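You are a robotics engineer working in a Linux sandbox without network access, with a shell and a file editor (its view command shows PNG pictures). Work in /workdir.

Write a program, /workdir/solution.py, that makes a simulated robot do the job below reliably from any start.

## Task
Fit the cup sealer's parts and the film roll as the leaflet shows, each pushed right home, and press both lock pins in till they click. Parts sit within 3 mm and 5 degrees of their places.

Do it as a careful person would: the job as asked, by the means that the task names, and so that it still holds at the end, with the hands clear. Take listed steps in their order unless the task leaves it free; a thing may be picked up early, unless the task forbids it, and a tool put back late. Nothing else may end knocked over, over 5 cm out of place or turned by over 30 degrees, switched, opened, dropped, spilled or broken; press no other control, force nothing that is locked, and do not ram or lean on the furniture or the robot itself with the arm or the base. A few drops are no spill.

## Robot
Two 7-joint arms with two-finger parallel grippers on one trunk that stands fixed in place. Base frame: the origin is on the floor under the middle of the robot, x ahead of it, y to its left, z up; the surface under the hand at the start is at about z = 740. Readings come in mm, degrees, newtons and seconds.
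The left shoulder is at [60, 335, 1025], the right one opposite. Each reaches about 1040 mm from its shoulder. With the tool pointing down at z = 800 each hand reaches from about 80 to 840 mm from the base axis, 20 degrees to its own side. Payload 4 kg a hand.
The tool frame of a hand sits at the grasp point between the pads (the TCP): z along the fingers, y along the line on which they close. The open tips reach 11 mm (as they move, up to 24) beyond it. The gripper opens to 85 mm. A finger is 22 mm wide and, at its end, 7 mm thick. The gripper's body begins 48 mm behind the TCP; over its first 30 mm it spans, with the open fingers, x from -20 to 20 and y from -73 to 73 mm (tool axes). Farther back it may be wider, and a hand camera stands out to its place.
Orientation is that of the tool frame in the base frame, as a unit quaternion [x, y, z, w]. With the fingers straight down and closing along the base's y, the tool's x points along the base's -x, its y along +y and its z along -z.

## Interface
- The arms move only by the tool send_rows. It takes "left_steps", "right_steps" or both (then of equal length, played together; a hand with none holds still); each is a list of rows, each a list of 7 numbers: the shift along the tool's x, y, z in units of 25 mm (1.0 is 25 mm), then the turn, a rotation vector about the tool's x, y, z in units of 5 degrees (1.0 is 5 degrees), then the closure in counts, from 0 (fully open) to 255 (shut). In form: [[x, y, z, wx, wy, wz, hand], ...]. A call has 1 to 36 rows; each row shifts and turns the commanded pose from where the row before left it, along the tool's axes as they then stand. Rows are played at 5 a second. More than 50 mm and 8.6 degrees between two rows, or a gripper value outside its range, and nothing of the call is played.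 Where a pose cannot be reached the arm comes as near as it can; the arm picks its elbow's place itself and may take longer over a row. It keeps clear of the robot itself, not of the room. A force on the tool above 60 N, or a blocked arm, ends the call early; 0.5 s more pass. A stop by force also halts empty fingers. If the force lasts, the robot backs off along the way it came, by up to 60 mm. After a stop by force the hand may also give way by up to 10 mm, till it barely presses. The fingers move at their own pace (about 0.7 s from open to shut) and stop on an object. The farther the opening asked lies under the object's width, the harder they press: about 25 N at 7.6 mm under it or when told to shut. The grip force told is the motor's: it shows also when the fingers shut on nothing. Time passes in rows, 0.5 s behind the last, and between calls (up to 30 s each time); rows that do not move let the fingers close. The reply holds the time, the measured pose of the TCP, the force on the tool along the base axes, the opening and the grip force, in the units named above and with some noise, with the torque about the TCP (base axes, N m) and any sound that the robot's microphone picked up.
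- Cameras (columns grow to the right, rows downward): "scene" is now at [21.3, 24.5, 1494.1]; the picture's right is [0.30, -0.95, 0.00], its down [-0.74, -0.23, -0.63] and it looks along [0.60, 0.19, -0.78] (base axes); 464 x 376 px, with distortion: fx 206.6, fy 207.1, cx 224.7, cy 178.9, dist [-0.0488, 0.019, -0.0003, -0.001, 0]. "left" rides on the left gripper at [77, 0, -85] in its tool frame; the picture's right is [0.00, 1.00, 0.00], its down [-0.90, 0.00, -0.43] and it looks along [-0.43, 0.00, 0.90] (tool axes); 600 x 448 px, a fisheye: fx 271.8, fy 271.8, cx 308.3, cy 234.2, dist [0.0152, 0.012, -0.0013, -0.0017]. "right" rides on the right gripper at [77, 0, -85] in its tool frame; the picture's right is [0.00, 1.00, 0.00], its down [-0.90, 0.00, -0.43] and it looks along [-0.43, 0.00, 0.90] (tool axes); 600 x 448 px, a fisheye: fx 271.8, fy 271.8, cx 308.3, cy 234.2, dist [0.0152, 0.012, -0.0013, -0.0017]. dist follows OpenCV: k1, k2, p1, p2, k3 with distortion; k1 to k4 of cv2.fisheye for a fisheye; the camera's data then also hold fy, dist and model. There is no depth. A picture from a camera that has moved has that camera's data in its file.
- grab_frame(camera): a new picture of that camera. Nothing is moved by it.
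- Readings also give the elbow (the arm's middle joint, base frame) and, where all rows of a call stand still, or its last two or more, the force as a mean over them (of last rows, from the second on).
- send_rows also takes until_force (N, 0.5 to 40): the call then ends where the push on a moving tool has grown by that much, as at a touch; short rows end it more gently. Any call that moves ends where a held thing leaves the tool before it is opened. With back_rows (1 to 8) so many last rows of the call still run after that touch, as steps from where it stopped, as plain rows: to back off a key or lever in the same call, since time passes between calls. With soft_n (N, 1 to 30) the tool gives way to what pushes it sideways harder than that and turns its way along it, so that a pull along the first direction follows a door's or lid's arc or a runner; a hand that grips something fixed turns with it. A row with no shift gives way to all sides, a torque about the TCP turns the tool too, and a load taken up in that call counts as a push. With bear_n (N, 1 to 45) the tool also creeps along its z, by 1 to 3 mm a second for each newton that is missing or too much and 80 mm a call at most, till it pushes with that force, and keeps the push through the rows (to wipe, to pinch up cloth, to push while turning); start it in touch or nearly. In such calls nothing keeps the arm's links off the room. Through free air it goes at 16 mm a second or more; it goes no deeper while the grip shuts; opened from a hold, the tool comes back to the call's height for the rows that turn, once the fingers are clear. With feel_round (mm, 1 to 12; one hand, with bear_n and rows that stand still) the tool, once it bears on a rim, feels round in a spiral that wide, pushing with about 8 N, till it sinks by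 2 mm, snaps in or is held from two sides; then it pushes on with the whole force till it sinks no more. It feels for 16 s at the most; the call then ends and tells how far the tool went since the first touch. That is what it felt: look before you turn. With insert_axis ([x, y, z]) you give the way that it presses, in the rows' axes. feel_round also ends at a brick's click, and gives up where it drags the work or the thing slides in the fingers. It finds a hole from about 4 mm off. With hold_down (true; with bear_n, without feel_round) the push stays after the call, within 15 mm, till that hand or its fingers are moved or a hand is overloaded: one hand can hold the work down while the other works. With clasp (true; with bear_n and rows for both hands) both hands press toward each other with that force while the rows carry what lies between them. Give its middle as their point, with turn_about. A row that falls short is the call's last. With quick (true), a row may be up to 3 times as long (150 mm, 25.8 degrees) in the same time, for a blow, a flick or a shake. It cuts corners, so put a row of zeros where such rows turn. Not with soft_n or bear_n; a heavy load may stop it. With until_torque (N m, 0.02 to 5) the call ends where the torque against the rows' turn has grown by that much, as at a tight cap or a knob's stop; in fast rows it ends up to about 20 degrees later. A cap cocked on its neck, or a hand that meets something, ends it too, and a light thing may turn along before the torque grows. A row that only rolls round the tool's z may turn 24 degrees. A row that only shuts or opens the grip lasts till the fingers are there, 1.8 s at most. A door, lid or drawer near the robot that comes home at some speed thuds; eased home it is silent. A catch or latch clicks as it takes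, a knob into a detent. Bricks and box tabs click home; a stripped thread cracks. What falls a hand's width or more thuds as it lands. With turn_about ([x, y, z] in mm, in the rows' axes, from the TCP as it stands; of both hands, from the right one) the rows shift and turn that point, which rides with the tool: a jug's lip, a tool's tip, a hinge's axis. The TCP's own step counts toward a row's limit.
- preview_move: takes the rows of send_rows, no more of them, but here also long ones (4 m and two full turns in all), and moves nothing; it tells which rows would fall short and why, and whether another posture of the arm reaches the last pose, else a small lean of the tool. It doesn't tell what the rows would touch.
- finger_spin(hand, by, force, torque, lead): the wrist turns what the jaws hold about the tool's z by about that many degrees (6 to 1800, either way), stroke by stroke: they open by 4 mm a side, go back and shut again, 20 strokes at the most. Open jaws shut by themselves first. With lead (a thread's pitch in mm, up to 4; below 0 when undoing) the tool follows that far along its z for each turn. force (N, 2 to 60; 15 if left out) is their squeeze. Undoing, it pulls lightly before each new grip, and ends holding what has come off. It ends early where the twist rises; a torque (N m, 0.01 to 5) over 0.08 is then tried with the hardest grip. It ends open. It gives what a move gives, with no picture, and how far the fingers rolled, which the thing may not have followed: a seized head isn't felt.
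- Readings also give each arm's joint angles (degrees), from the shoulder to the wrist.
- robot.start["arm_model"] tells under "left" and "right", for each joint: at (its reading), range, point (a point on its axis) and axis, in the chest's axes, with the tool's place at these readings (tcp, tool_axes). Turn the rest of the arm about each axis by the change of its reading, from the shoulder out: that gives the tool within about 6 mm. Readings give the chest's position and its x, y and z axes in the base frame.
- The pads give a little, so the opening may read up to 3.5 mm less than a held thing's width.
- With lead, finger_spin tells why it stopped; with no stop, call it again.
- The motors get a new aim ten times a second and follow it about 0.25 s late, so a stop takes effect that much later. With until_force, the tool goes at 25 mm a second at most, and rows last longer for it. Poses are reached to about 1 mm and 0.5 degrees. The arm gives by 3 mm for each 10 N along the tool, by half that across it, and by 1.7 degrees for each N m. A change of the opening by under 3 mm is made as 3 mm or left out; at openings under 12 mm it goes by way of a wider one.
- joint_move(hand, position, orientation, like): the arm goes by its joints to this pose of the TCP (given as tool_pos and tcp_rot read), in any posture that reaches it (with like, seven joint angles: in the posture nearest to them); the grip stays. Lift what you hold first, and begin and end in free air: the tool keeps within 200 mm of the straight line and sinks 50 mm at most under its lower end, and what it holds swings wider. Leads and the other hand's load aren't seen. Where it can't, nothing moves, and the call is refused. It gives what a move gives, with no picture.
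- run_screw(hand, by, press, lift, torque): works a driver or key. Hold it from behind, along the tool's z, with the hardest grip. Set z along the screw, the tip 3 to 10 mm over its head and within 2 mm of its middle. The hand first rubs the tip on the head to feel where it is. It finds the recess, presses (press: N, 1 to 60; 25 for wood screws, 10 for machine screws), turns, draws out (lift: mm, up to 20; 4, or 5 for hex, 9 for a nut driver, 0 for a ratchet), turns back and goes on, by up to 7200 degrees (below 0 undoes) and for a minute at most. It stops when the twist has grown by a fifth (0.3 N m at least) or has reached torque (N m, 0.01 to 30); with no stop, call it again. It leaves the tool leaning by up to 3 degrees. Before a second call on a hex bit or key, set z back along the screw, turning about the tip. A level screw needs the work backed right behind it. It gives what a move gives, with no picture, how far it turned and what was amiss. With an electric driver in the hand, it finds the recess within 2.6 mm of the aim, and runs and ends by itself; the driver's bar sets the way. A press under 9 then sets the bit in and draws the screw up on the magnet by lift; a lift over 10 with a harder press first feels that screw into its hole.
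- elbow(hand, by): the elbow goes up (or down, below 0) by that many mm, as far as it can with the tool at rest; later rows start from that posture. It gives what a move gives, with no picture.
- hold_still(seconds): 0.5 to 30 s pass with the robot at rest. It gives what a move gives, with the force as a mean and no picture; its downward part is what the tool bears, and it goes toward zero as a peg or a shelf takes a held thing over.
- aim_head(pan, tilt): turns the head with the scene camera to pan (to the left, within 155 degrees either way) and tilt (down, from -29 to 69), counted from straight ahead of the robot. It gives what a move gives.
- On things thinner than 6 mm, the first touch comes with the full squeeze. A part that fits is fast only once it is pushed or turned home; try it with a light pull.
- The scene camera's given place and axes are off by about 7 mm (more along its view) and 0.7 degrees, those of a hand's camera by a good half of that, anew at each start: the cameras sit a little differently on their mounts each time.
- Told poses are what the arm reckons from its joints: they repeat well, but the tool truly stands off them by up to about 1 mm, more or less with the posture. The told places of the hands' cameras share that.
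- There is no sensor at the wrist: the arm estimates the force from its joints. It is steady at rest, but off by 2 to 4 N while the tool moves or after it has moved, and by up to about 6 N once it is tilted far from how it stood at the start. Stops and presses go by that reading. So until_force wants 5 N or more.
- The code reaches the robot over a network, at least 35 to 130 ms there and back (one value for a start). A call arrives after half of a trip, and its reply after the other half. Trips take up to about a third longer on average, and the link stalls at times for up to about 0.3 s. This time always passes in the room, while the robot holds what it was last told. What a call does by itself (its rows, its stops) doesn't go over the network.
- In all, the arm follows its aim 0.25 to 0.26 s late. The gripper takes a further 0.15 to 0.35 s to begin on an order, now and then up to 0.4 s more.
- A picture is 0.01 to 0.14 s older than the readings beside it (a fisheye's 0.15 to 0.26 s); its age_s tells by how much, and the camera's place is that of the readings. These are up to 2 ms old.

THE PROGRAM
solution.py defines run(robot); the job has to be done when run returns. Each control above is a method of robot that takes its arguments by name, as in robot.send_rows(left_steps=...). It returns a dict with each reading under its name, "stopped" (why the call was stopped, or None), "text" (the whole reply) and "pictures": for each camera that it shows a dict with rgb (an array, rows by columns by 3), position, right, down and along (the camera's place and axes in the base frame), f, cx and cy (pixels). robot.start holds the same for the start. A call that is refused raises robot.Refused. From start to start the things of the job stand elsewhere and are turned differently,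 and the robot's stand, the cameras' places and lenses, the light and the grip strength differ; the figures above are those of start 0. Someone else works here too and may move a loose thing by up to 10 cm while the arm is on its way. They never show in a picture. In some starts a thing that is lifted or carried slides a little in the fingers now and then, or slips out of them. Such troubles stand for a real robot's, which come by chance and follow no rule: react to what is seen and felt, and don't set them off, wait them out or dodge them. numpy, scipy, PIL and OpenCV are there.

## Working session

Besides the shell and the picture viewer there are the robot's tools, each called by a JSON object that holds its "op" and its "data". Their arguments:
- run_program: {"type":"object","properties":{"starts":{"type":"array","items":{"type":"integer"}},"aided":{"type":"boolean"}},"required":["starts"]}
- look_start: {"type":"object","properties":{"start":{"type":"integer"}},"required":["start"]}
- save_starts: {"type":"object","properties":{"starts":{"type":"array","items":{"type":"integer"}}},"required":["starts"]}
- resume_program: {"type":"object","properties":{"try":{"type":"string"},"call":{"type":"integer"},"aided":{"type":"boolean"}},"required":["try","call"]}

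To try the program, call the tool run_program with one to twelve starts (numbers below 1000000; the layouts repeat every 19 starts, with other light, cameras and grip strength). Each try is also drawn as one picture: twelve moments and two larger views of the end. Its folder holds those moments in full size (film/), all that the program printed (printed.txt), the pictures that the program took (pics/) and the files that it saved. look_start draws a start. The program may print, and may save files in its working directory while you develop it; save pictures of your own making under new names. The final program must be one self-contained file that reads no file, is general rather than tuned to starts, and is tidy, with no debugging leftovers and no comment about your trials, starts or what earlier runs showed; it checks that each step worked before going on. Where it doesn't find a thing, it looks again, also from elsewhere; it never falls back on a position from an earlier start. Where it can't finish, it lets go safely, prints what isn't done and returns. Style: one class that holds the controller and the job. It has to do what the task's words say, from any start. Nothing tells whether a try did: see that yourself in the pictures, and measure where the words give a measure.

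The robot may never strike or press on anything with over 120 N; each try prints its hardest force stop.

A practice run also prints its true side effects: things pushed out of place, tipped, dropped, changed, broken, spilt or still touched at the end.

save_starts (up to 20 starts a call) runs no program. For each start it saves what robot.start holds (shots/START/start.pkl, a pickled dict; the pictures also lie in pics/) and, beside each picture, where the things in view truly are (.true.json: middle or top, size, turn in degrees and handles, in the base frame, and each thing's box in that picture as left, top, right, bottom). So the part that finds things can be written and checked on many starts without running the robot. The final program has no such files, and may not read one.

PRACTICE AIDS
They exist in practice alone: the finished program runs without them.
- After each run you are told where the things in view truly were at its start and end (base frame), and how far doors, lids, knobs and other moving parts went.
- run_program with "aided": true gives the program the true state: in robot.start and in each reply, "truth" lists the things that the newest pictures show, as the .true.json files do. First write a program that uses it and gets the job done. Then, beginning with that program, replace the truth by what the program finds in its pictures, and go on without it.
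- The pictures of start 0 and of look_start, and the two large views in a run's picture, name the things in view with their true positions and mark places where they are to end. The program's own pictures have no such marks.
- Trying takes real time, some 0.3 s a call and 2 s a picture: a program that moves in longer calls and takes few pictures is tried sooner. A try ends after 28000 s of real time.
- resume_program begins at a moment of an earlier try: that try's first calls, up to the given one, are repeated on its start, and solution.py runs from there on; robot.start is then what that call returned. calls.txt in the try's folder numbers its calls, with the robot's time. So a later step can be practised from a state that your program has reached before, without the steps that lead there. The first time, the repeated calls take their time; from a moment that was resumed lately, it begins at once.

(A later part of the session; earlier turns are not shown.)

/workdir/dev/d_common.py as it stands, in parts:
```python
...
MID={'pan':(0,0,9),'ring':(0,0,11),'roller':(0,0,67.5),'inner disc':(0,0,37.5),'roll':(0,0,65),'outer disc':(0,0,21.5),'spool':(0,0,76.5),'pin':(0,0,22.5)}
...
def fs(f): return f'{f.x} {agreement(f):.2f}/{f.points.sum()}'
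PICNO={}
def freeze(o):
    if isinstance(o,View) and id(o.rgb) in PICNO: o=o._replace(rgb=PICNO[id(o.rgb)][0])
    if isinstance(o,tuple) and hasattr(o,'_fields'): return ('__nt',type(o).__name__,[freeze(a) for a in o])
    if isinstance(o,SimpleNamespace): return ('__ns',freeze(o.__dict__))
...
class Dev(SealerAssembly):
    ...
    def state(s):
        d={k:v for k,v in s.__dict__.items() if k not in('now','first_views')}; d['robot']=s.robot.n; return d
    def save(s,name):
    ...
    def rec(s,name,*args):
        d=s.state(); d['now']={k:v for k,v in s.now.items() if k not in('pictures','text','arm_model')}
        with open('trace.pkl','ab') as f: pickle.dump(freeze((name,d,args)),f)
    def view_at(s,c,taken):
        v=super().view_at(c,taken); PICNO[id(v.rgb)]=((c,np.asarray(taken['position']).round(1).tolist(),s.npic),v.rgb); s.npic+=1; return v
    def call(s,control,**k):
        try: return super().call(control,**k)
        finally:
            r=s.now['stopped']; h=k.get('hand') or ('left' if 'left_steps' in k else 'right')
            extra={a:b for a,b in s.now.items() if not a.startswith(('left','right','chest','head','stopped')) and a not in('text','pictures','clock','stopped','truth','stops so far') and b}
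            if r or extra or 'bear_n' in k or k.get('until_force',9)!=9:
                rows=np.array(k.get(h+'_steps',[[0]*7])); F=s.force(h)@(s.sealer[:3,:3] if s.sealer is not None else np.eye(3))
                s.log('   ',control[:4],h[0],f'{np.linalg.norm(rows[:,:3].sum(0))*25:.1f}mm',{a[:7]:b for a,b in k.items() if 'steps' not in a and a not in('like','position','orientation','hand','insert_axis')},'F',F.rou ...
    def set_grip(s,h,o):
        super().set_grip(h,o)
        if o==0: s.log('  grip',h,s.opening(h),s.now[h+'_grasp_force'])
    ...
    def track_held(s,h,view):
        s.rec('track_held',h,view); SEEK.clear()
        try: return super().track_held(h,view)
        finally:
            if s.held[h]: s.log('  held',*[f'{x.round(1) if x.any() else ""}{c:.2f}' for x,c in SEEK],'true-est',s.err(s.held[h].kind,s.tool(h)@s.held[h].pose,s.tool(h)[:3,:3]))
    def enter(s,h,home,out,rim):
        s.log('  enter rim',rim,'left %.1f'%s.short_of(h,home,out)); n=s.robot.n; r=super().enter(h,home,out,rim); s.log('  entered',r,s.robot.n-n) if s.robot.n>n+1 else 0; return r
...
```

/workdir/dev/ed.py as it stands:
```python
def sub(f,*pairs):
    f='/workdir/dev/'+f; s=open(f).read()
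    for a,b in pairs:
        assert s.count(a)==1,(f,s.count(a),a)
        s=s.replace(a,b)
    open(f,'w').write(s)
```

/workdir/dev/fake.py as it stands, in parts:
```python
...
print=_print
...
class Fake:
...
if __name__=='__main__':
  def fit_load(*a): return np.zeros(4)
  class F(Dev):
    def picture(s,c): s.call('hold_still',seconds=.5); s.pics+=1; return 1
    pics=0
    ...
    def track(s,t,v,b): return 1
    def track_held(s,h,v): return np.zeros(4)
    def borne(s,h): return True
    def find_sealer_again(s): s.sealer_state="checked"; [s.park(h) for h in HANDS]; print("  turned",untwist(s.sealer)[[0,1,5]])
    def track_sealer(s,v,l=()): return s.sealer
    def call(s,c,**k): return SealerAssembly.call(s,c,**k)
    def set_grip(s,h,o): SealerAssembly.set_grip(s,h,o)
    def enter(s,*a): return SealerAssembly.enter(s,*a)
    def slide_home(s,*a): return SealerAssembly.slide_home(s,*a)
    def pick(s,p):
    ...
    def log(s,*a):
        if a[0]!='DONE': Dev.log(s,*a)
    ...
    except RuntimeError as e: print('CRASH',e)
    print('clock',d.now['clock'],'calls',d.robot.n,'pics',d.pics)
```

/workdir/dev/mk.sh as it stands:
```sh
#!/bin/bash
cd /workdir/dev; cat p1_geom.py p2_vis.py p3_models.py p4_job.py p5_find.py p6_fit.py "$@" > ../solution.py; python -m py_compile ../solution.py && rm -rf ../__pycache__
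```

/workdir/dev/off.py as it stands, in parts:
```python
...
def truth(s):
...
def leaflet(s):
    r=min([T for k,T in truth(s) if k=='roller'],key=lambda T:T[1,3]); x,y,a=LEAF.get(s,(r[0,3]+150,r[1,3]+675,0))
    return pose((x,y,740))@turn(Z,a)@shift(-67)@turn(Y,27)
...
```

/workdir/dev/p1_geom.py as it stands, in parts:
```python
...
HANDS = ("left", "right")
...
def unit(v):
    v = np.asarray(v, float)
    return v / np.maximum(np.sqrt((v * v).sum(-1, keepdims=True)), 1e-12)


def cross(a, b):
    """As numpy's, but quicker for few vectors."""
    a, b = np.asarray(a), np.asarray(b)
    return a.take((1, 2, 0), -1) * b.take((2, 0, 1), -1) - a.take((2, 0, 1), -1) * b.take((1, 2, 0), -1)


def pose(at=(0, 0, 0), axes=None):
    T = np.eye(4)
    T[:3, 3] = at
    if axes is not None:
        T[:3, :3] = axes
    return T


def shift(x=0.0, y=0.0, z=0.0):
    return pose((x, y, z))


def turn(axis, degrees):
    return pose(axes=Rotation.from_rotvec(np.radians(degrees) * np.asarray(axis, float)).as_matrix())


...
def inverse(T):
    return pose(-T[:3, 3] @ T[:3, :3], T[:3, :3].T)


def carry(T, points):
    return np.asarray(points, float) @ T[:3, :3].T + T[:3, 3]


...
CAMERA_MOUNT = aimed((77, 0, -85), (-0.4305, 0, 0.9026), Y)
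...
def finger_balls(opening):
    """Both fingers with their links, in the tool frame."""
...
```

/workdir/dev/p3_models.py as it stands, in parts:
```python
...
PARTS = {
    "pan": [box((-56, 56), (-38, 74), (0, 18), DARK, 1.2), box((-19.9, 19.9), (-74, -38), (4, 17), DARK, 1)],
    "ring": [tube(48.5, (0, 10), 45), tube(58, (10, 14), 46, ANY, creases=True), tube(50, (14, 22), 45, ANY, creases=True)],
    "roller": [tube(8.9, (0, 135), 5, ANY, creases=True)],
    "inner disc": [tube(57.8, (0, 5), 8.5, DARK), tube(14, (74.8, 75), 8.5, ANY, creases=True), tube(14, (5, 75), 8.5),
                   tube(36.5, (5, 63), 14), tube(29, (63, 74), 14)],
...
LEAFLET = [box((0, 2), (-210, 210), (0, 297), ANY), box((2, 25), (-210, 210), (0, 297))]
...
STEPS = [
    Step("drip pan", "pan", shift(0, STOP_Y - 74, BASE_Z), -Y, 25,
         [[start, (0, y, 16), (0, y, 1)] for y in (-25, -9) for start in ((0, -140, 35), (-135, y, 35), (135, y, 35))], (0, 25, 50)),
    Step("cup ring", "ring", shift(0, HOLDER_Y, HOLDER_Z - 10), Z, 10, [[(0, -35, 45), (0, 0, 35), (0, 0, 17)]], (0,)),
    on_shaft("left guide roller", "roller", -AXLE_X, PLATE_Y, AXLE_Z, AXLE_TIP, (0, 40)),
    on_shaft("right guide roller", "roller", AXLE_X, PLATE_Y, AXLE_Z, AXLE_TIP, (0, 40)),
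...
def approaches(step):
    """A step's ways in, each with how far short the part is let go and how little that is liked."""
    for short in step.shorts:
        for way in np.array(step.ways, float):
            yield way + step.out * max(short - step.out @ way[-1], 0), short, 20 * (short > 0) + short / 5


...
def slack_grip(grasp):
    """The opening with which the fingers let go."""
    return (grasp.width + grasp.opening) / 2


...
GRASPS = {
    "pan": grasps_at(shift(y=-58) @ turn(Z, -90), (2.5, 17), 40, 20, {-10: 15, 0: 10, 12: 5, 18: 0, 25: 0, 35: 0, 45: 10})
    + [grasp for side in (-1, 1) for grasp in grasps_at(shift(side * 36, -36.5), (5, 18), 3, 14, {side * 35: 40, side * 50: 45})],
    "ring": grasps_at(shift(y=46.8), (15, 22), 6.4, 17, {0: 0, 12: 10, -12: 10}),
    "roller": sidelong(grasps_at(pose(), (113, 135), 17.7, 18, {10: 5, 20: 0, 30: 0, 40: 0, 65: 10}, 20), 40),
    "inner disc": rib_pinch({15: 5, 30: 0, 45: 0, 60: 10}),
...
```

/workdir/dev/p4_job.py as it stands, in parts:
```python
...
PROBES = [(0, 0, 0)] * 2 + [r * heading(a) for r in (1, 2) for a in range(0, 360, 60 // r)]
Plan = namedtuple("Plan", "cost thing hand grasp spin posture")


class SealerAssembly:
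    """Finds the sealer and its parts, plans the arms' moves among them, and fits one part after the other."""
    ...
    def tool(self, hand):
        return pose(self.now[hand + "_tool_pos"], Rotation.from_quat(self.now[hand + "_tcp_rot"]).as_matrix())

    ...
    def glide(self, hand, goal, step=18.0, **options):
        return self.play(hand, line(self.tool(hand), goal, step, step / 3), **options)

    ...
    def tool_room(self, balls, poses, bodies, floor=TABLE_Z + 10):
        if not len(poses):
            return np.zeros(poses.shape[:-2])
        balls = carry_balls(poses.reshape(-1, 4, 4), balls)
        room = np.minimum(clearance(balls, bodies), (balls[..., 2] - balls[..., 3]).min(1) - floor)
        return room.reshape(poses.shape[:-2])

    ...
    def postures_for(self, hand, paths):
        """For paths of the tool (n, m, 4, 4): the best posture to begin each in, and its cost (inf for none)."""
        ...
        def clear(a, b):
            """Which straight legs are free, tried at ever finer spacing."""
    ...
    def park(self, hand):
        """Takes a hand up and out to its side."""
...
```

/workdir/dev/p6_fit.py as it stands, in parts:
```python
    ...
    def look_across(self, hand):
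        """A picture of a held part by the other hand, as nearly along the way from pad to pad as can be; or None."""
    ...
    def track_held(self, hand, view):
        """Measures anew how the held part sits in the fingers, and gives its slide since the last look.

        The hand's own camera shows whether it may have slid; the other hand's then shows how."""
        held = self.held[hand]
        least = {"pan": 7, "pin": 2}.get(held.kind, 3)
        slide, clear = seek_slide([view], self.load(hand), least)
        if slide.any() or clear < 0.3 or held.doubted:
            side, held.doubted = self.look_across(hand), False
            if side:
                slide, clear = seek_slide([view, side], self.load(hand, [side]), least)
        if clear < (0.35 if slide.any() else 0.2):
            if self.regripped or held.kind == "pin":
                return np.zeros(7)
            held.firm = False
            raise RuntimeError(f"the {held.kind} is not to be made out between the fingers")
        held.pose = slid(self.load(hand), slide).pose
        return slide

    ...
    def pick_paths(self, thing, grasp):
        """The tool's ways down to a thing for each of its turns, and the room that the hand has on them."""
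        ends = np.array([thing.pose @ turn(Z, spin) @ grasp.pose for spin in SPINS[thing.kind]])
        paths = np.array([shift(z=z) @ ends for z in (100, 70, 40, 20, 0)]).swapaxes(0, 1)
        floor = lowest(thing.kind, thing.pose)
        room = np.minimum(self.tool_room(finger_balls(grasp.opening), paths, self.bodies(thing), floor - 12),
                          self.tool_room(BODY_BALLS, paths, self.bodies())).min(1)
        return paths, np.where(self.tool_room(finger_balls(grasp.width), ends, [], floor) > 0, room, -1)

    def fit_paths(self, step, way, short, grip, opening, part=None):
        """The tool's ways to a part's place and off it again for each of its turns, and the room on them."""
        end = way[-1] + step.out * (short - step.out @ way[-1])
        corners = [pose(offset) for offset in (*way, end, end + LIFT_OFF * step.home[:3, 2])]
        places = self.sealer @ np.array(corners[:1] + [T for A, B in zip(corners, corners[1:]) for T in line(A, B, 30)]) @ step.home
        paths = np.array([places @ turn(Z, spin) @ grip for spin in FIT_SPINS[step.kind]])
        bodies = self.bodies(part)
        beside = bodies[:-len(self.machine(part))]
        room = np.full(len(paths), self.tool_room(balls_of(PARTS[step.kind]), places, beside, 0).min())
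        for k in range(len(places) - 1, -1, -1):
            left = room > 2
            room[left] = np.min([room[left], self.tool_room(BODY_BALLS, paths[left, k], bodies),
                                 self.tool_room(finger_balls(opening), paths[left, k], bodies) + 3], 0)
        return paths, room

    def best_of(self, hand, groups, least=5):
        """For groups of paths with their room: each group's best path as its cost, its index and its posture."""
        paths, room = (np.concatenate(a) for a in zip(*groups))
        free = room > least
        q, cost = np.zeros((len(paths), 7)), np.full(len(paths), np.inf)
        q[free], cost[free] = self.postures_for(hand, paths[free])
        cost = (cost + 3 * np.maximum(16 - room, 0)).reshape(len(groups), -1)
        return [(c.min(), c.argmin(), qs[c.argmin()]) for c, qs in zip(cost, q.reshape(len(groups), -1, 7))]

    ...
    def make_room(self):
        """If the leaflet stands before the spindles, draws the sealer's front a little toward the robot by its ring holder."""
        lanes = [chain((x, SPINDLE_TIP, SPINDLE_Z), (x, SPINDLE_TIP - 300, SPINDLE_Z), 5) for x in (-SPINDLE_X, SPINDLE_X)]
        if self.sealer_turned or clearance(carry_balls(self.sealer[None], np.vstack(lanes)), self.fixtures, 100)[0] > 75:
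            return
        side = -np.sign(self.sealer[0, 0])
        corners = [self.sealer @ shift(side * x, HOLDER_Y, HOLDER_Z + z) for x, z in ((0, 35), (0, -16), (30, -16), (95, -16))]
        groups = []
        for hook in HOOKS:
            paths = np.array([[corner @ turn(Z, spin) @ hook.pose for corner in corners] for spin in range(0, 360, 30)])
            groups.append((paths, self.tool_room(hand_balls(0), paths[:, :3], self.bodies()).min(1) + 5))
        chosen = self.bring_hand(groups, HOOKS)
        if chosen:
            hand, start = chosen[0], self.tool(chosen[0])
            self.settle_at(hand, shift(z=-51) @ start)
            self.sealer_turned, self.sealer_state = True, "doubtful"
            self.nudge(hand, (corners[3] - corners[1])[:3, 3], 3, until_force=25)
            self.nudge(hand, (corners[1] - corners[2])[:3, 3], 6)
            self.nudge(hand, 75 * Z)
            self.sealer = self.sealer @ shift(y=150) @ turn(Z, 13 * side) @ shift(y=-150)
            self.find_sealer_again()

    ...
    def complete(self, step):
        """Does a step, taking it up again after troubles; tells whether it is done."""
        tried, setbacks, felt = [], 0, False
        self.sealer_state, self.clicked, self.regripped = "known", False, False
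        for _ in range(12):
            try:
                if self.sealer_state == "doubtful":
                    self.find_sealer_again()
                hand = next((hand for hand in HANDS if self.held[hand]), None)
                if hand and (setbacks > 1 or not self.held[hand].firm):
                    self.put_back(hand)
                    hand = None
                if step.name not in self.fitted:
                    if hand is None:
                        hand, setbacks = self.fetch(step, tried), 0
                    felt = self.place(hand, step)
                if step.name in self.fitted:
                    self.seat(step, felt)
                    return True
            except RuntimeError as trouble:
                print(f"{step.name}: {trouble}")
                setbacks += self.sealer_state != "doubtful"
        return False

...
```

```bash
cd /workdir/dev; export OMP_NUM_THREADS=1 OPENBLAS_NUM_THREADS=1; cat off.py | head -20; cat > /tmp/v4.py <<'EOF'
import sys; sys.path.insert(0,'/workdir/dev'); import os; os.chdir('/tmp')
src=open('/workdir/dev/fake.py').read().split("if __name__")[0]; exec(src)
for n in map(int,sys.argv[1:]):
    tr=truth(n); j=SealerAssembly(Fake(n)); j.sealer=[T for k,T in tr if k=='sealer'][0]
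    if n in (0,17): j.sealer=j.sealer@shift(y=150)@turn(Z,13*-np.sign(j.sealer[0,0]))@shift(y=-150)
    j.fixtures=[(LEAFLET,leaflet(n))]
    j.loose=[SimpleNamespace(kind=k,pose=T) for k,T in tr if k in('roll','outer disc','spool','pin')]
    for s in STEPS[:5]: j.fitted[s.name]=SimpleNamespace(kind=s.kind,pose=s.home)
    for h in HANDS: j.park(h)
    step=STEPS[5]; thing=[t for t in j.loose if t.kind=='roll'][0]; res={}
    G=GRASPS['roll']
    for h in HANDS:
        pk=[c for c,_,_ in j.best_of(h,[j.pick_paths(thing,g) for g in G])]
        for way,short,extra in approaches(step):
            for g,c0 in zip(G,pk):
                if not np.isfinite(c0): continue
                paths,room=j.fit_paths(step,way,short,g.pose,slack_grip(g),thing)
                free=np.flatnonzero(room>5); q,c=j.postures_for(h,paths[free])
                for i,ci in zip(free,c):
                    T=paths[i,0]; lever=abs(cross(carry(T@inverse(g.pose),(0,0,65))-carry(T,g.hold[:3,3]),-Z)@T[:3,1])
                    tot=c0+g.cost+ci+extra+3*max(16-room[i],0); b=int(np.digitize(lever,(20,30,40,47)))
                    if tot<res.get(b,(1e9,))[0]: res[b]=(tot,h[0],room[i],short)
    print(n,' '.join(f"L{(20,30,40,47,55)[b]}:{r[0]:.0f}{r[1]}/r{r[2]:.0f}/s{r[3]}" for b,r in sorted(res.items())),flush=True)
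EOF
(python /tmp/v4.py 0 1 2 3 4 5 6 7 8 > /tmp/fa.txt 2>&1 &); python /tmp/v4.py 9 10 11 12 13 14 15 16 17 18 > /tmp/fb.txt 2>&1; sleep 5; cat /tmp/fa.txt /tmp/fb.txt
```

```text
import json,pickle,sys,time
exec(''.join(open(f'/workdir/dev/{f}.py').read() for f in ('p1_geom','p2_vis','p3_models','p4_job','p5_find','p6_fit')))
np.set_printoptions(precision=1,suppress=True,linewidth=170)
KIND={'cup sealer':'sealer','drip pan':'pan','cup ring':'ring','guide roller':'roller','inner reel disc':'inner disc','sealing film roll':'roll','outer reel disc':'outer disc','take-up spool':'spool','lock pin':'pin'}
def truth(s):
    seen={}
    for c in ['scene','left','right']:
        for t in json.load(open(f'/workdir/shots/{s}/pics/000_{c}.true.json'))['things']: seen[(t['name'],tuple(t['centre']))]=t
    out=[]
    for t in seen.values():
        if t['name'] not in KIND: continue
        c=t['centre']; T=pose((c[0],c[1],t['foot_top_z'][0]))@turn(Z,t['yaw'])
        if t['tilt']>45: T=pose(c)@turn(Z,t['yaw']-90)@turn(Y,90)@shift(0,0,-22.5)
        out.append((KIND[t['name']],T))
    return out
LEAF={0:(658,495,0),1:(664,388,0),2:(786,480,0),3:(709,446,0),4:(700,453,0),5:(657,445,0),6:(814,495,1),7:(682,444,-1),8:(676,360,1),10:(690,444,-5),11:(752,463,-5),17:(726,392,3)}
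def leaflet(s):
    r=min([T for k,T in truth(s) if k=='roller'],key=lambda T:T[1,3]); x,y,a=LEAF.get(s,(r[0,3]+150,r[1,3]+675,0))
    return pose((x,y,740))@turn(Z,a)@shift(-67)@turn(Y,27)
def world(s):
0 L20:99l/r6/s25 L30:99l/r6/s25 L40:98l/r6/s25 L47:98l/r6/s25 L55:96l/r6/s25
1 L47:125l/r6/s25 L55:120r/r6/s25
2 L20:112l/r6/s25 L30:115l/r6/s25 L40:117l/r6/s25 L47:119l/r6/s25 L55:124r/r6/s25
3 L20:110l/r6/s25 L30:112l/r6/s25 L40:113l/r6/s25 L47:114l/r6/s25 L55:119l/r6/s25
4 L20:110l/r6/s25 L30:111l/r6/s25 L40:112l/r6/s25 L47:115l/r6/s25 L55:120l/r6/s25
5 L47:127l/r6/s25 L55:122r/r6/s25
6 L20:108l/r6/s25 L30:110l/r6/s25 L40:113l/r6/s25 L47:115l/r6/s25 L55:119l/r6/s25
7 L40:129l/r6/s25 L47:131r/r6/s25 L55:123r/r6/s25
8 L47:127r/r6/s25 L55:119l/r6/s25
9 L20:123r/r6/s25 L30:114r/r6/s25 L40:112r/r6/s25 L47:110r/r6/s25 L55:109r/r6/s25
10 L40:131l/r6/s25 L47:129r/r6/s25 L55:120r/r6/s25
11 L30:113r/r6/s25 L40:111r/r6/s25 L47:109r/r6/s25 L55:108r/r6/s25
12 L40:138l/r6/s25 L47:136r/r6/s25 L55:127r/r6/s25
13 L30:132l/r6/s25 L40:127l/r6/s25 L47:128r/r6/s25 L55:121r/r6/s25
14 L40:143r/r6/s25 L47:133r/r6/s25 L55:125r/r6/s25
15 L20:112l/r6/s25 L30:111l/r6/s25 L40:108l/r6/s25 L47:115l/r6/s25 L55:115l/r6/s25
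16 L20:111l/r6/s25 L30:114l/r6/s25 L40:116l/r6/s25 L47:119l/r6/s25 L55:122r/r6/s25
17 L20:113l/r6/s25 L30:107l/r6/s25 L40:104l/r6/s25 L47:104l/r6/s25 L55:102l/r6/s25
18 L20:105l/r6/s25 L30:107l/r6/s25 L40:109l/r6/s25 L47:112l/r6/s25 L55:117l/r6/s25
```

```bash
cd /workdir/dev; export OMP_NUM_THREADS=1 OPENBLAS_NUM_THREADS=1; cat > /tmp/e.py <<'EOF'
from ed import sub
sub('p4_job.py',
('''Plan = namedtuple("Plan", "cost thing hand grasp spin posture")
''','''Plan = namedtuple("Plan", "cost thing hand grasp spin posture")
Paths = namedtuple("Paths", "poses room cost", defaults=[0])  # of the tool: for each its poses, its room and an extra cost
'''))
sub('p6_fit.py',
('''        return paths, np.where(self.tool_room(finger_balls(grasp.width), ends, [], floor) > 0, room, -1)
''','''        return Paths(paths, np.where(self.tool_room(finger_balls(grasp.width), ends, [], floor) > 0, room, -1))
'''),
('''paths[left, k], bodies) + 3], 0)
        return paths, room
''','''paths[left, k], bodies) + 3], 0)
        if step.kind != "roll":
            return Paths(paths, room)
        lever = cross(carry(places[0], PARTS["roll"][0].middle) - paths[:, 0, :3, 3], paths[:, 0, :3, 1])[:, 2]
        return Paths(paths, room, 0.05 * np.maximum(np.abs(lever) - 25, 0) ** 2)  # its weight would twist it between the pads
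'''),
('''        """For groups of paths with their room: each group's best path as its cost, its index and its posture."""
        paths, room = (np.concatenate(a) for a in zip(*groups))
''','''        """For groups of paths: each group's best path as its cost, its index and its posture."""
        paths, room, extra = (np.concatenate(a) for a in zip(*((g.poses, g.room, g.cost + 0 * g.room) for g in groups)))
'''),
('''        cost = (cost + 3 * np.maximum(16 - room, 0))''','''        cost = (cost + extra + 3 * np.maximum(16 - room, 0))'''),
('''            groups.append((paths, self.tool_room''','''            groups.append(Paths(paths, self.tool_room'''),
('''        if slide.any() or clear < 0.3 or held.doubted:
''','''        plain = held.kind == "roll" and clear > 0.6  # it fills much of the picture
        if (slide.any() or clear < 0.3 or held.doubted) and not plain:
'''),
('''                    felt = self.place(hand, step)
''','''                    felt = False
                    felt = self.place(hand, step)
                    setbacks += 0.4 * (felt is None)
'''))
s=open('d_common.py').read()
s=s.replace('''PICNO={}
def freeze(o):
    if isinstance(o,View) and id(o.rgb) in PICNO: o=o._replace(rgb=PICNO[id(o.rgb)][0])''','''PICNO={}
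import weakref
def freeze(o):
    if isinstance(o,View) and id(o.rgb) in PICNO and PICNO[id(o.rgb)][1]() is o.rgb: o=o._replace(rgb=PICNO[id(o.rgb)][0])''')
s=s.replace("s.npic),v.rgb); s.npic+=1","s.npic),weakref.ref(v.rgb)); s.npic+=1")
s=s.replace('''        s.rec('track_held',h,view); SEEK.clear()
''','''        s.rec('track_held',h,view); SEEK.clear(); s.own=view
''')
s=s.replace("f'{x.round(1) if x.any() else \"\"}{c:.2f}'","f'{x[:4].round(1) if x.any() else \"\"}{c:.2f}'")
s=s.replace('''    def enter(s,h,home''','''    def look_across(s,h):
        t=time.time(); c=s.now['clock']; v=super().look_across(h); s.rec('across',h,s.own,v); held=s.held[h]
        if v: w=v.pose[:3,3]-carry(s.tool(h)@held.pose,MID[held.kind]); s.log('  ACROSS',f'dist {np.linalg.norm(w):.0f} along y {abs(unit(w)@s.tool(h)[:3,1]):.2f} {s.now["clock"]-c:.0f}s')
        else: s.log('  ACROSS none')
        return v
    def enter(s,h,home''')
s=s.replace("if k not in('now','first_views')}","if k not in('now','first_views','own')}")
open('d_common.py','w').write(s)
open('d_side.py','w').write('''
class Dev(Dev):
    def place(s,h,step):
        s.held[h].doubted=s.held[h].doubted or not getattr(s.held[h],'shown',0); s.held[h].shown=1
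        return super().place(h,step)
''')
s=open('fake.py').read()
s=s.replace("    def track_held(s,h,v): return np.zeros(4)\n","""    def track_held(s,h,v):
        if os.environ.get('SIDE'):
            t=time.time(); c=s.now['clock']; s.eyes=[]; r=SealerAssembly.look_across(s,h); T=s.tool(h); held=s.held[h]
            if r: w=s.eyes[-1]-carry(T@held.pose,MID[held.kind]); s.res.append(f"{held.kind[:5]}:{np.linalg.norm(w):.0f}/{abs(unit(w)@T[:3,1])*10:.0f}")
            else: s.res.append(held.kind[:5].upper()+':--')
        return np.zeros(7)
    res=[]; eyes=[]
""").replace("s.pics+=1; return 1","s.pics+=1; s.eyes.append(carry(s.tool(c),CAMERA_MOUNT[:3,3])); return 1").replace("def fit_load(*a): return np.zeros(4)","def fit_load(*a): return np.zeros(7)").replace("'pics',d.pics)","'pics',d.pics,*d.res); F.res=[]")
open('fake.py','w').write(s)
EOF
PYTHONPATH=. python /tmp/e.py; (SIDE=1 timeout 570 python fake.py 0 1 2 > /tmp/fa.txt 2>&1 &); SIDE=1 timeout 570 python fake.py 9 11 14 > /tmp/fb.txt 2>&1; sleep 10; cat /tmp/fa.txt /tmp/fb.txt | grep -v "PLAN\|surveyed" | cut -c1-600
```

```text
layout 0
[59 117s]   route left 6 [40.  16.9] 3.2s
  turned [ 489.1  110.5 -171. ]
All parts are fitted.
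clock 1359.8139363929145 calls 671 pics 120 pan:259/10 pan:258/7 pan:260/9 ring:260/7 ring:260/9 ring:340/9 ring:340/9 rolle:260/10 rolle:260/10 rolle:260/10 rolle:260/9 rolle:260/8 rolle:260/8 inner:259/9 inner:340/9 inner:340/9 roll:263/9 roll:256/8 roll:256/9 outer:260/10 outer:259/8 outer:259/8 spool:253/10 spool:264/10 spool:258/10 pin:268/6 pin:260/10 pin:340/10 pin:340/10 pin:264/7 pin:264/8 pin:264/8 pin:264/8
layout 1
All parts are fitted.
clock 1260.4977645149447 calls 624 pics 122 pan:261/10 pan:259/9 pan:261/9 ring:260/9 ring:340/10 ring:340/10 ring:340/10 rolle:260/9 rolle:260/9 rolle:260/8 rolle:260/10 rolle:260/9 rolle:260/9 inner:259/9 inner:260/9 inner:260/9 roll:345/7 roll:258/8 roll:338/8 outer:260/10 outer:261/7 outer:261/7 spool:261/10 spool:263/7 spool:335/7 pin:260/10 pin:260/8 pin:260/8 pin:260/8 pin:264/9 pin:264/9 pin:264/9 pin:264/9
layout 2
All parts are fitted.
clock 1236.4114102829221 calls 611 pics 120 pan:261/10 pan:261/10 pan:259/9 ring:260/8 ring:260/9 ring:260/9 ring:260/9 rolle:260/10 rolle:260/9 rolle:260/9 rolle:260/10 rolle:260/9 rolle:260/10 inner:259/9 inner:260/9 inner:260/10 roll:260/10 roll:257/9 roll:257/9 outer:260/8 outer:260/7 outer:260/7 spool:253/9 spool:257/10 spool:257/10 pin:264/7 pin:260/10 pin:260/10 pin:260/10 pin:260/8 pin:260/9 pin:260/9 pin:260/9
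layout 9
[53 112s]   route left None [40.  25.9] 2.5s
[53 112s]   route left None [40.  25.9] 3.1s
[53 112s]   route left None [40. 40.] 3.0s
[53 112s]   route left None [40. 40.] 3.5s
[53 112s]   route left None [40. 22.] 3.0s
[53 112s]   route left None [40. 22.] 4.1s
All parts are fitted.
clock 1233.342277397806 calls 610 pics 118 PAN:-- pan:424/9 PAN:-- ring:260/9 ring:340/8 ring:340/7 ring:260/6 rolle:260/10 rolle:260/8 rolle:260/6 rolle:340/7 rolle:260/9 rolle:260/9 inner:259/9 inner:259/8 inner:259/8 roll:340/10 roll:261/10 roll:261/10 outer:260/10 outer:260/9 outer:260/9 spool:253/10 spool:272/8 spool:272/8 pin:260/8 pin:260/6 pin:260/6 pin:260/6 pin:260/8 pin:260/10 pin:260/10 pin:260/10
layout 11
[85 183s]   route left None [13. 40.] 1.9s
[195 388s]   route left None [40. 40.] 2.9s
[195 388s]   route left None [40. 40.] 3.0s
[399 802s]   route right None [40. 40.] 8.4s
[399 802s]   route right None [40. 40.] 9.2s
film roll: the right hand finds no way to the place of the film roll
[399 802s]   route right None [40. 40.] 10.6s
[399 802s]   route right None [40. 40.] 12.3s
film roll: the right hand finds no way to the place of the film roll
[399 802s]   PUT BACK
[430 852s]   route right 4 [40. 40.] 3.9s
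[651 1289s]   route right None [40. 40.] 3.7s
[651 1289s]   route right None [40. 40.] 4.5s
[651 1289s]   route right None [40.  38.1] 2.9s
[651 1289s]   route right None [40.  38.1] 3.9s
All parts are fitted.
clock 1406.2961398128396 calls 705 pics 128 pan:341/8 pan:262/9 pan:260/9 ring:260/9 ring:340/8 ring:340/8 ring:340/8 rolle:340/8 rolle:260/7 rolle:260/7 rolle:260/9 rolle:260/10 rolle:260/9 inner:339/8 inner:259/9 inner:259/9 roll:340/9 roll:340/9 roll:340/9 roll:260/10 roll:261/10 outer:260/10 outer:259/9 outer:259/9 spool:253/9 spool:261/9 spool:261/9 pin:260/10 pin:260/8 pin:260/8 pin:260/8 pin:260/6 pin:260/10 pin:264/7 pin:264/7
layout 14
All parts are fitted.
clock 1071.1323958058392 calls 548 pics 120 pan:259/10 pan:259/10 pan:259/9 ring:260/9 ring:260/6 ring:340/8 ring:340/8 rolle:260/9 rolle:260/10 rolle:260/10 rolle:260/10 rolle:260/9 rolle:260/9 inner:259/9 inner:340/7 inner:340/7 roll:263/9 roll:258/9 roll:258/9 outer:260/10 outer:260/10 outer:260/10 spool:415/7 spool:266/6 spool:266/6 pin:260/10 pin:260/10 pin:260/10 pin:260/10 pin:260/10 pin:260/10 pin:260/10 pin:260/10
```

```bash
cd /workdir/dev; export OMP_NUM_THREADS=1 OPENBLAS_NUM_THREADS=1; cat > d_side.py <<'EOF'

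import re
_m=re.search(r'start(\d+)',os.getcwd()); START=int(_m.group(1)) if _m else -1
print('[start]',START)
class Dev(Dev):
    dropped=(); rng=np.random.default_rng(abs(START))
    def place(s,h,step):
        held=s.held[h]
        if START<100 and not getattr(held,'shown',0) and step.name not in s.dropped:
            s.dropped+=(step.name,); r=s.rng
            x=np.array([r.uniform(-3,3),r.uniform(0,5),r.choice((-1,1))*r.uniform(0,7),0])*((0,0,.6,0) if held.kind=='pan' else (.5,.5,1,0) if held.kind=='ring' else 1)
            H=held.grasp.hold; held.pose=H@inverse(shift(x[0],0,x[1])@turn(Y,x[2]))@inverse(H)@held.pose; s.log('  FAKE SLIDE',x[:3].round(1))
        held.shown=1
        return super().place(h,step)
    def nudge(s,h,offset,step=10.,**k):
        held=s.held[h]; name=next((a.name for a in STEPS if a.name not in s.fitted),'')
        if START>=100 and held and step==8 and name not in s.dropped:
            s.dropped+=(name,); hard=START%2==0 and name in (('left guide roller','film roll') if START%4==0 else ('right guide roller','take-up spool'))
            super().nudge(h,(45 if hard else 24 if held.kind=='roller' else 30)*Z,8)
            if hard: s.glide(h,s.tool(h)@turn(Y,{'roller':12}.get(held.kind,38)*np.sign(s.tool(h)[2,0])),12)
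            s.held[h]=None; s.set_grip(h,held.grasp.opening); s.call('hold_still',seconds=1); s.log('  DROPPED',name,hard)
            super().nudge(h,10*Z,8); s.set_grip(h,0)
            raise RuntimeError('dropped on purpose')
        return super().nudge(h,offset,step,**k)
EOF
./mk.sh d_common.py d_side.py; tar czf bak/r018.tgz p?_*.py d_common.py d_side.py
```

```text
(no output)
```

{"op": "run_program", "data": {"starts": [62,72,59,67,71,77,100,102,103], "aided": true}}

```text
start 62: the program ran to its end; ended at 1396 s after 896 calls; force stops 0; side effects: none; picture: runs/018_start62/film.png
truly, at the start (base frame, mm): cup sealer middle [478.0, 54.0, 938.0], turned -88.0 degrees; drip pan middle [348.0, -193.0, 755.0], turned -90.0 degrees; cup ring middle [411.0, -313.0, 757.0], turned -90.0 degrees; guide roller middle [516.0, -170.0, 813.0], turned -90.0 degrees; guide roller middle [516.0, -235.0, 813.0], turned -90.0 degrees; inner reel disc middle [501.0, 430.0, 783.0], turned -90.0 degrees; sealing film roll middle [416.0, 310.0, 811.0], turned -90.0 degrees; outer reel disc middle [331.0, 430.0, 767.0], turned -90.0 degrees; take-up spool middle [618.0, -253.0, 816.0], turned -26.0 degrees; lock pin middle [351.0, 235.0, 762.0], turned 118.0 degrees; lock pin middle [254.0, 219.0, 762.0], turned 154.0 degrees
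truly, at the end (base frame, mm): cup sealer middle [480.0, 55.0, 938.0], turned -89.0 degrees; drip pan middle [391.0, 51.0, 765.0], turned -89.0 degrees; cup ring middle [407.0, 53.0, 879.0], turned -78.0 degrees; guide roller middle [539.0, -26.0, 895.0], turned 91.0 degrees; guide roller middle [535.0, 138.0, 895.0], turned 91.0 degrees; inner reel disc middle [558.0, 174.0, 979.0], turned 91.0 degrees; sealing film roll middle [526.0, 174.0, 978.0], turned 91.0 degrees; outer reel disc middle [465.0, 172.0, 979.0], turned -89.0 degrees; take-up spool middle [525.0, -62.0, 979.0], turned 91.0 degrees; lock pin middle [443.0, -65.0, 989.0], turned 102.0 degrees; lock pin middle [437.0, 171.0, 989.0], turned -80.0 degrees
cup ring: the ring does not go in as it should
film roll: the left hand finds no way to the place of the film roll
film roll: it is not right home
All parts are fitted.

start 72: the program ran to its end; ended at 1217 s after 790 calls; force stops 0; side effects: none; picture: runs/018_start72/film.png
truly, at the start (base frame, mm): cup sealer middle [520.0, 6.0, 938.0], turned -86.0 degrees; drip pan middle [398.0, -243.0, 755.0], turned -90.0 degrees; cup ring middle [461.0, -363.0, 757.0], turned -90.0 degrees; guide roller middle [566.0, -220.0, 813.0], turned -90.0 degrees; guide roller middle [566.0, -285.0, 813.0], turned -90.0 degrees; inner reel disc middle [551.0, 380.0, 783.0], turned -90.0 degrees; sealing film roll middle [466.0, 260.0, 811.0], turned -90.0 degrees; outer reel disc middle [381.0, 380.0, 767.0], turned -90.0 degrees; take-up spool middle [716.0, -374.0, 816.0], turned 5.0 degrees; lock pin middle [285.0, 308.0, 762.0], turned -145.0 degrees; lock pin middle [326.0, 232.0, 768.0], turned 119.0 degrees; left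 sealer tray middle [466.0, 325.0, 751.0], turned -90.0 degrees
truly, at the end (base frame, mm): cup sealer middle [520.0, 6.0, 938.0], turned -86.0 degrees; drip pan middle [431.0, 0.0, 765.0], turned -86.0 degrees; cup ring middle [447.0, 0.0, 879.0], turned -60.0 degrees; guide roller middle [571.0, 92.0, 895.0], turned 94.0 degrees; guide roller middle [583.0, -71.0, 895.0], turned 94.0 degrees; inner reel disc middle [592.0, 130.0, 979.0], turned -86.0 degrees; sealing film roll middle [560.0, 128.0, 978.0], turned 94.0 degrees; outer reel disc middle [499.0, 123.0, 979.0], turned 94.0 degrees; take-up spool middle [571.0, -108.0, 979.0], turned -86.0 degrees; lock pin middle [489.0, -115.0, 989.0], turned 174.0 degrees; lock pin middle [471.0, 121.0, 989.0], turned 127.0 degrees
All parts are fitted.

start 59: the program ran to its end; ended at 1810 s after 952 calls; force stops 0; side effects: cs inner on the floor; picture: runs/018_start59/film.png
truly, at the start (base frame, mm): cup sealer middle [582.0, 89.0, 938.0], turned -90.0 degrees; drip pan middle [448.0, -143.0, 755.0], turned -90.0 degrees; cup ring middle [511.0, -263.0, 757.0], turned -90.0 degrees; guide roller middle [616.0, -120.0, 813.0], turned -90.0 degrees; guide roller middle [616.0, -185.0, 813.0], turned -90.0 degrees; inner reel disc middle [601.0, 480.0, 783.0], turned -90.0 degrees; sealing film roll middle [516.0, 360.0, 811.0], turned -90.0 degrees; outer reel disc middle [431.0, 480.0, 767.0], turned -90.0 degrees; take-up spool middle [621.0, -275.0, 822.0], turned -90.0 degrees; lock pin middle [350.0, 391.0, 762.0], turned 16.0 degrees; lock pin middle [397.0, 372.0, 768.0], turned 14.0 degrees; right sealer tray middle [516.0, -205.0, 758.0], turned -90.0 degrees
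truly, at the end (base frame, mm): cup sealer middle [697.0, 188.0, 885.0], turned -48.0 degrees; drip pan middle [594.0, 121.0, 905.0], turned 20.0 degrees; cup ring middle [758.0, 382.0, 751.0], turned -68.0 degrees; guide roller middle [719.0, 100.0, 825.0], turned 84.0 degrees; guide roller middle [610.0, 223.0, 830.0], turned -173.0 degrees; inner reel disc middle [-729.0, 498.0, 41.0], turned 5.0 degrees; sealing film roll middle [518.0, 365.0, 811.0], turned -151.0 degrees; outer reel disc middle [423.0, 469.0, 768.0], turned -95.0 degrees; take-up spool middle [621.0, -275.0, 822.0], turned -90.0 degrees; lock pin middle [350.0, 391.0, 762.0], turned 16.0 degrees; lock pin middle [397.0, 372.0, 768.0], turned 14.0 degrees
left guide roller: the roller does not go in as it should
inner reel disc: the inner disc is no longer where it was seen
inner reel disc: the inner disc does not go in as it should
inner reel disc: the sealer may have been shifted
   REFUSED joint_move it found no way there; nothing moved
film roll: the sealer may have been shifted
film roll: the sealer is not to be seen
Not done: film roll, outer reel disc, take-up spool, left lock pin, right lock pin

start 67: the program ran to its end; ended at 1343 s after 814 calls; force stops 0; side effects: none; picture: runs/018_start67/film.png
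truly, at the start (base frame, mm): cup sealer middle [490.0, 50.0, 938.0], turned -91.0 degrees; drip pan middle [348.0, -193.0, 755.0], turned -90.0 degrees; cup ring middle [411.0, -313.0, 757.0], turned -90.0 degrees; guide roller middle [516.0, -170.0, 813.0], turned -90.0 degrees; guide roller middle [516.0, -235.0, 813.0], turned -90.0 degrees; inner reel disc middle [493.0, 435.0, 783.0], turned -92.0 degrees; sealing film roll middle [403.0, 318.0, 811.0], turned -92.0 degrees; outer reel disc middle [323.0, 442.0, 767.0], turned -92.0 degrees; take-up spool middle [521.0, -325.0, 822.0], turned -90.0 degrees; lock pin middle [261.0, 350.0, 768.0], turned 116.0 degrees; lock pin middle [330.0, 283.0, 768.0], turned 98.0 degrees; right sealer tray middle [416.0, -255.0, 758.0], turned -90.0 degrees
truly, at the end (base frame, mm): cup sealer middle [493.0, 48.0, 938.0], turned -90.0 degrees; drip pan middle [404.0, 48.0, 765.0], turned -90.0 degrees; cup ring middle [422.0, 49.0, 879.0], turned -70.0 degrees; guide roller middle [551.0, -34.0, 895.0], turned 90.0 degrees; guide roller middle [550.0, 130.0, 895.0], turned -90.0 degrees; inner reel disc middle [575.0, 166.0, 979.0], turned 90.0 degrees; sealing film roll middle [542.0, 166.0, 979.0], turned 90.0 degrees; outer reel disc middle [481.0, 166.0, 979.0], turned -90.0 degrees; take-up spool middle [536.0, -70.0, 979.0], turned 90.0 degrees; lock pin middle [454.0, -70.0, 989.0], turned 56.0 degrees; lock pin middle [453.0, 166.0, 989.0], turned 79.0 degrees
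inner reel disc: the sealer may have been shifted
All parts are fitted.

start 71: the program ran to its end; ended at 1553 s after 964 calls; force stops 0; side effects: none; picture: runs/018_start71/film.png
truly, at the start (base frame, mm): cup sealer middle [484.0, 99.0, 938.0], turned -88.0 degrees; drip pan middle [348.0, -143.0, 755.0], turned -90.0 degrees; cup ring middle [350.0, -276.0, 757.0], turned 87.0 degrees; guide roller middle [516.0, -120.0, 813.0], turned -90.0 degrees; guide roller middle [516.0, -185.0, 813.0], turned -90.0 degrees; inner reel disc middle [501.0, 480.0, 783.0], turned -90.0 degrees; sealing film roll middle [416.0, 360.0, 811.0], turned -90.0 degrees; outer reel disc middle [341.0, 514.0, 767.0], turned 48.0 degrees; take-up spool middle [643.0, -237.0, 816.0], turned -52.0 degrees; lock pin middle [245.0, 400.0, 762.0], turned -30.0 degrees; lock pin middle [281.0, 229.0, 762.0], turned -81.0 degrees; right sealer tray middle [416.0, -205.0, 758.0], turned -90.0 degrees
truly, at the end (base frame, mm): cup sealer middle [488.0, 104.0, 938.0], turned -90.0 degrees; drip pan middle [398.0, 104.0, 765.0], turned -90.0 degrees; cup ring middle [415.0, 104.0, 879.0], turned 107.0 degrees; guide roller middle [545.0, 22.0, 895.0], turned 90.0 degrees; guide roller middle [545.0, 186.0, 895.0], turned 90.0 degrees; inner reel disc middle [570.0, 222.0, 979.0], turned 89.0 degrees; sealing film roll middle [537.0, 222.0, 978.0], turned 89.0 degrees; outer reel disc middle [477.0, 222.0, 979.0], turned 89.0 degrees; take-up spool middle [530.0, -14.0, 979.0], turned -90.0 degrees; lock pin middle [448.0, 222.0, 989.0], turned 104.0 degrees; lock pin middle [447.0, -14.0, 989.0], turned 78.0 degrees
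film roll: it is not right home
outer reel disc: the sealer may have been shifted
   REFUSED joint_move it found no way there; nothing moved
left lock pin: the pin is no longer where it was seen
All parts are fitted.

start 77: the program ran to its end; ended at 1394 s after 826 calls; force stops 0; side effects: none; picture: runs/018_start77/film.png
truly, at the start (base frame, mm): cup sealer middle [477.0, -2.0, 938.0], turned -94.0 degrees; drip pan middle [348.0, -243.0, 755.0], turned -90.0 degrees; cup ring middle [344.0, -379.0, 757.0], turned -79.0 degrees; guide roller middle [516.0, -220.0, 813.0], turned -90.0 degrees; guide roller middle [516.0, -285.0, 813.0], turned -90.0 degrees; inner reel disc middle [485.0, 384.0, 783.0], turned -89.0 degrees; sealing film roll middle [402.0, 263.0, 811.0], turned -89.0 degrees; outer reel disc middle [297.0, 408.0, 767.0], turned 118.0 degrees; take-up spool middle [641.0, -315.0, 816.0], turned 75.0 degrees; lock pin middle [328.0, 276.0, 768.0], turned 172.0 degrees; lock pin middle [260.0, 257.0, 754.0], turned 97.0 degrees; left sealer tray middle [401.0, 328.0, 751.0], turned -89.0 degrees
truly, at the end (base frame, mm): cup sealer middle [483.0, 5.0, 938.0], turned -97.0 degrees; drip pan middle [395.0, 17.0, 765.0], turned -97.0 degrees; cup ring middle [412.0, 14.0, 879.0], turned 89.0 degrees; guide roller middle [527.0, -84.0, 895.0], turned 83.0 degrees; guide roller middle [548.0, 79.0, 895.0], turned -97.0 degrees; inner reel disc middle [580.0, 111.0, 979.0], turned 82.0 degrees; sealing film roll middle [547.0, 115.0, 978.0], turned 83.0 degrees; outer reel disc middle [487.0, 123.0, 979.0], turned -97.0 degrees; take-up spool middle [510.0, -118.0, 979.0], turned -97.0 degrees; lock pin middle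 [459.0, 127.0, 989.0], turned 70.0 degrees; lock pin middle [429.0, -107.0, 989.0], turned 50.0 degrees
inner reel disc: the sealer may have been shifted
All parts are fitted.

start 100: the program ran to its end; ended at 1195 s after 542 calls; force stops 0; side effects: none; picture: runs/018_start100/film.png
truly, at the start (base frame, mm): cup sealer middle [478.0, 54.0, 938.0], turned -88.0 degrees; drip pan middle [348.0, -193.0, 755.0], turned -90.0 degrees; cup ring middle [411.0, -313.0, 757.0], turned -90.0 degrees; guide roller middle [516.0, -170.0, 813.0], turned -90.0 degrees; guide roller middle [516.0, -235.0, 813.0], turned -90.0 degrees; inner reel disc middle [501.0, 430.0, 783.0], turned -90.0 degrees; sealing film roll middle [416.0, 310.0, 811.0], turned -90.0 degrees; outer reel disc middle [331.0, 430.0, 767.0], turned -90.0 degrees; take-up spool middle [618.0, -253.0, 816.0], turned -26.0 degrees; lock pin middle [351.0, 236.0, 762.0], turned 118.0 degrees; lock pin middle [254.0, 220.0, 762.0], turned 154.0 degrees; right sealer tray middle [416.0, -255.0, 758.0], turned -90.0 degrees
truly, at the end (base frame, mm): cup sealer middle [479.0, 56.0, 938.0], turned -89.0 degrees; drip pan middle [389.0, 55.0, 765.0], turned -89.0 degrees; cup ring middle [407.0, 55.0, 879.0], turned -98.0 degrees; guide roller middle [490.0, -202.0, 755.0], turned -10.0 degrees; guide roller middle [535.0, 139.0, 895.0], turned 91.0 degrees; inner reel disc middle [501.0, 430.0, 783.0], turned -90.0 degrees; sealing film roll middle [416.0, 310.0, 811.0], turned -90.0 degrees; outer reel disc middle [331.0, 430.0, 767.0], turned -90.0 degrees; take-up spool middle [618.0, -253.0, 816.0], turned -26.0 degrees; lock pin middle [351.0, 236.0, 762.0],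 turned 118.0 degrees; lock pin middle [254.0, 220.0, 762.0], turned 154.0 degrees
drip pan: dropped on purpose
cup ring: dropped on purpose
left guide roller: dropped on purpose
right guide roller: no hand finds a way to pick it and fit it
right guide roller: the roller is no longer where it was seen
Not done: right guide roller, inner reel disc, film roll, outer reel disc, take-up spool, left lock pin, right lock pin

start 102: the program ran to its end; ended at 1298 s after 611 calls; force stops 0; side effects: none; picture: runs/018_start102/film.png
truly, at the start (base frame, mm): cup sealer middle [481.0, 49.0, 938.0], turned -93.0 degrees; drip pan middle [348.0, -193.0, 755.0], turned -90.0 degrees; cup ring middle [411.0, -313.0, 757.0], turned -90.0 degrees; guide roller middle [516.0, -170.0, 813.0], turned -90.0 degrees; guide roller middle [516.0, -235.0, 813.0], turned -90.0 degrees; inner reel disc middle [501.0, 430.0, 783.0], turned -90.0 degrees; sealing film roll middle [416.0, 310.0, 811.0], turned -90.0 degrees; outer reel disc middle [309.0, 448.0, 767.0], turned 173.0 degrees; take-up spool middle [542.0, -427.0, 816.0], turned 166.0 degrees; lock pin middle [249.0, 258.0, 762.0], turned -152.0 degrees; lock pin middle [246.0, 186.0, 762.0], turned -18.0 degrees; right sealer tray middle [416.0, -255.0, 758.0], turned -90.0 degrees; left sealer tray middle [416.0, 375.0, 751.0], turned -90.0 degrees
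truly, at the end (base frame, mm): cup sealer middle [481.0, 49.0, 938.0], turned -93.0 degrees; drip pan middle [392.0, 55.0, 765.0], turned -93.0 degrees; cup ring middle [409.0, 53.0, 879.0], turned -126.0 degrees; guide roller middle [504.0, -150.0, 756.0], turned -89.0 degrees; guide roller middle [543.0, 127.0, 895.0], turned 87.0 degrees; inner reel disc middle [501.0, 430.0, 783.0], turned -90.0 degrees; sealing film roll middle [416.0, 310.0, 811.0], turned -90.0 degrees; outer reel disc middle [309.0, 448.0, 767.0], turned 173.0 degrees; take-up spool middle [542.0, -427.0, 816.0], turned 166.0 degrees; lock pin middle [249.0, 258.0, 762.0], turned -152.0 degrees; lock pin middle [246.0, 186.0, 762.0], turned -18.0 degrees
drip pan: dropped on purpose
cup ring: dropped on purpose
left guide roller: dropped on purpose
right guide roller: dropped on purpose
right guide roller: no hand finds a way to pick it and fit it
Not done: right guide roller, inner reel disc, film roll, outer reel disc, take-up spool, left lock pin, right lock pin

start 103: the program ran to its end; ended at 1007 s after 492 calls; force stops 0; side effects: none; picture: runs/018_start103/film.png
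truly, at the start (base frame, mm): cup sealer middle [474.0, -4.0, 938.0], turned -91.0 degrees; drip pan middle [354.0, -245.0, 755.0], turned 93.0 degrees; cup ring middle [400.0, -378.0, 757.0], turned 87.0 degrees; guide roller middle [516.0, -220.0, 813.0], turned -90.0 degrees; guide roller middle [516.0, -285.0, 813.0], turned -90.0 degrees; inner reel disc middle [501.0, 380.0, 783.0], turned -90.0 degrees; sealing film roll middle [416.0, 260.0, 811.0], turned -90.0 degrees; outer reel disc middle [319.0, 416.0, 767.0], turned 83.0 degrees; take-up spool middle [521.0, -375.0, 822.0], turned -90.0 degrees; lock pin middle [273.0, 305.0, 768.0], turned -30.0 degrees; lock pin middle [280.0, 35.0, 762.0], turned -175.0 degrees; right sealer tray middle [416.0, -305.0, 758.0], turned -90.0 degrees
truly, at the end (base frame, mm): cup sealer middle [474.0, -4.0, 938.0], turned -91.0 degrees; drip pan middle [415.0, -65.0, 774.0], turned 61.0 degrees; cup ring middle [400.0, -378.0, 757.0], turned 87.0 degrees; guide roller middle [516.0, -220.0, 813.0], turned -90.0 degrees; guide roller middle [516.0, -285.0, 813.0], turned -90.0 degrees; inner reel disc middle [501.0, 380.0, 783.0], turned -90.0 degrees; sealing film roll middle [416.0, 260.0, 811.0], turned -90.0 degrees; outer reel disc middle [319.0, 416.0, 767.0], turned 83.0 degrees; take-up spool middle [521.0, -375.0, 822.0], turned -90.0 degrees; lock pin middle [273.0, 305.0, 768.0], turned -30.0 degrees; lock pin middle [280.0, 35.0, 762.0], turned -175.0 degrees
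drip pan: dropped on purpose
drip pan: no hand finds a way to pick it and fit it
drip pan: the fingers did not close on the pan as they should
drip pan: the pan slipped out of the right hand
Not done: drip pan, cup ring, left guide roller, right guide roller, inner reel disc, film roll, outer reel disc, take-up spool, left lock pin, right lock pin
```

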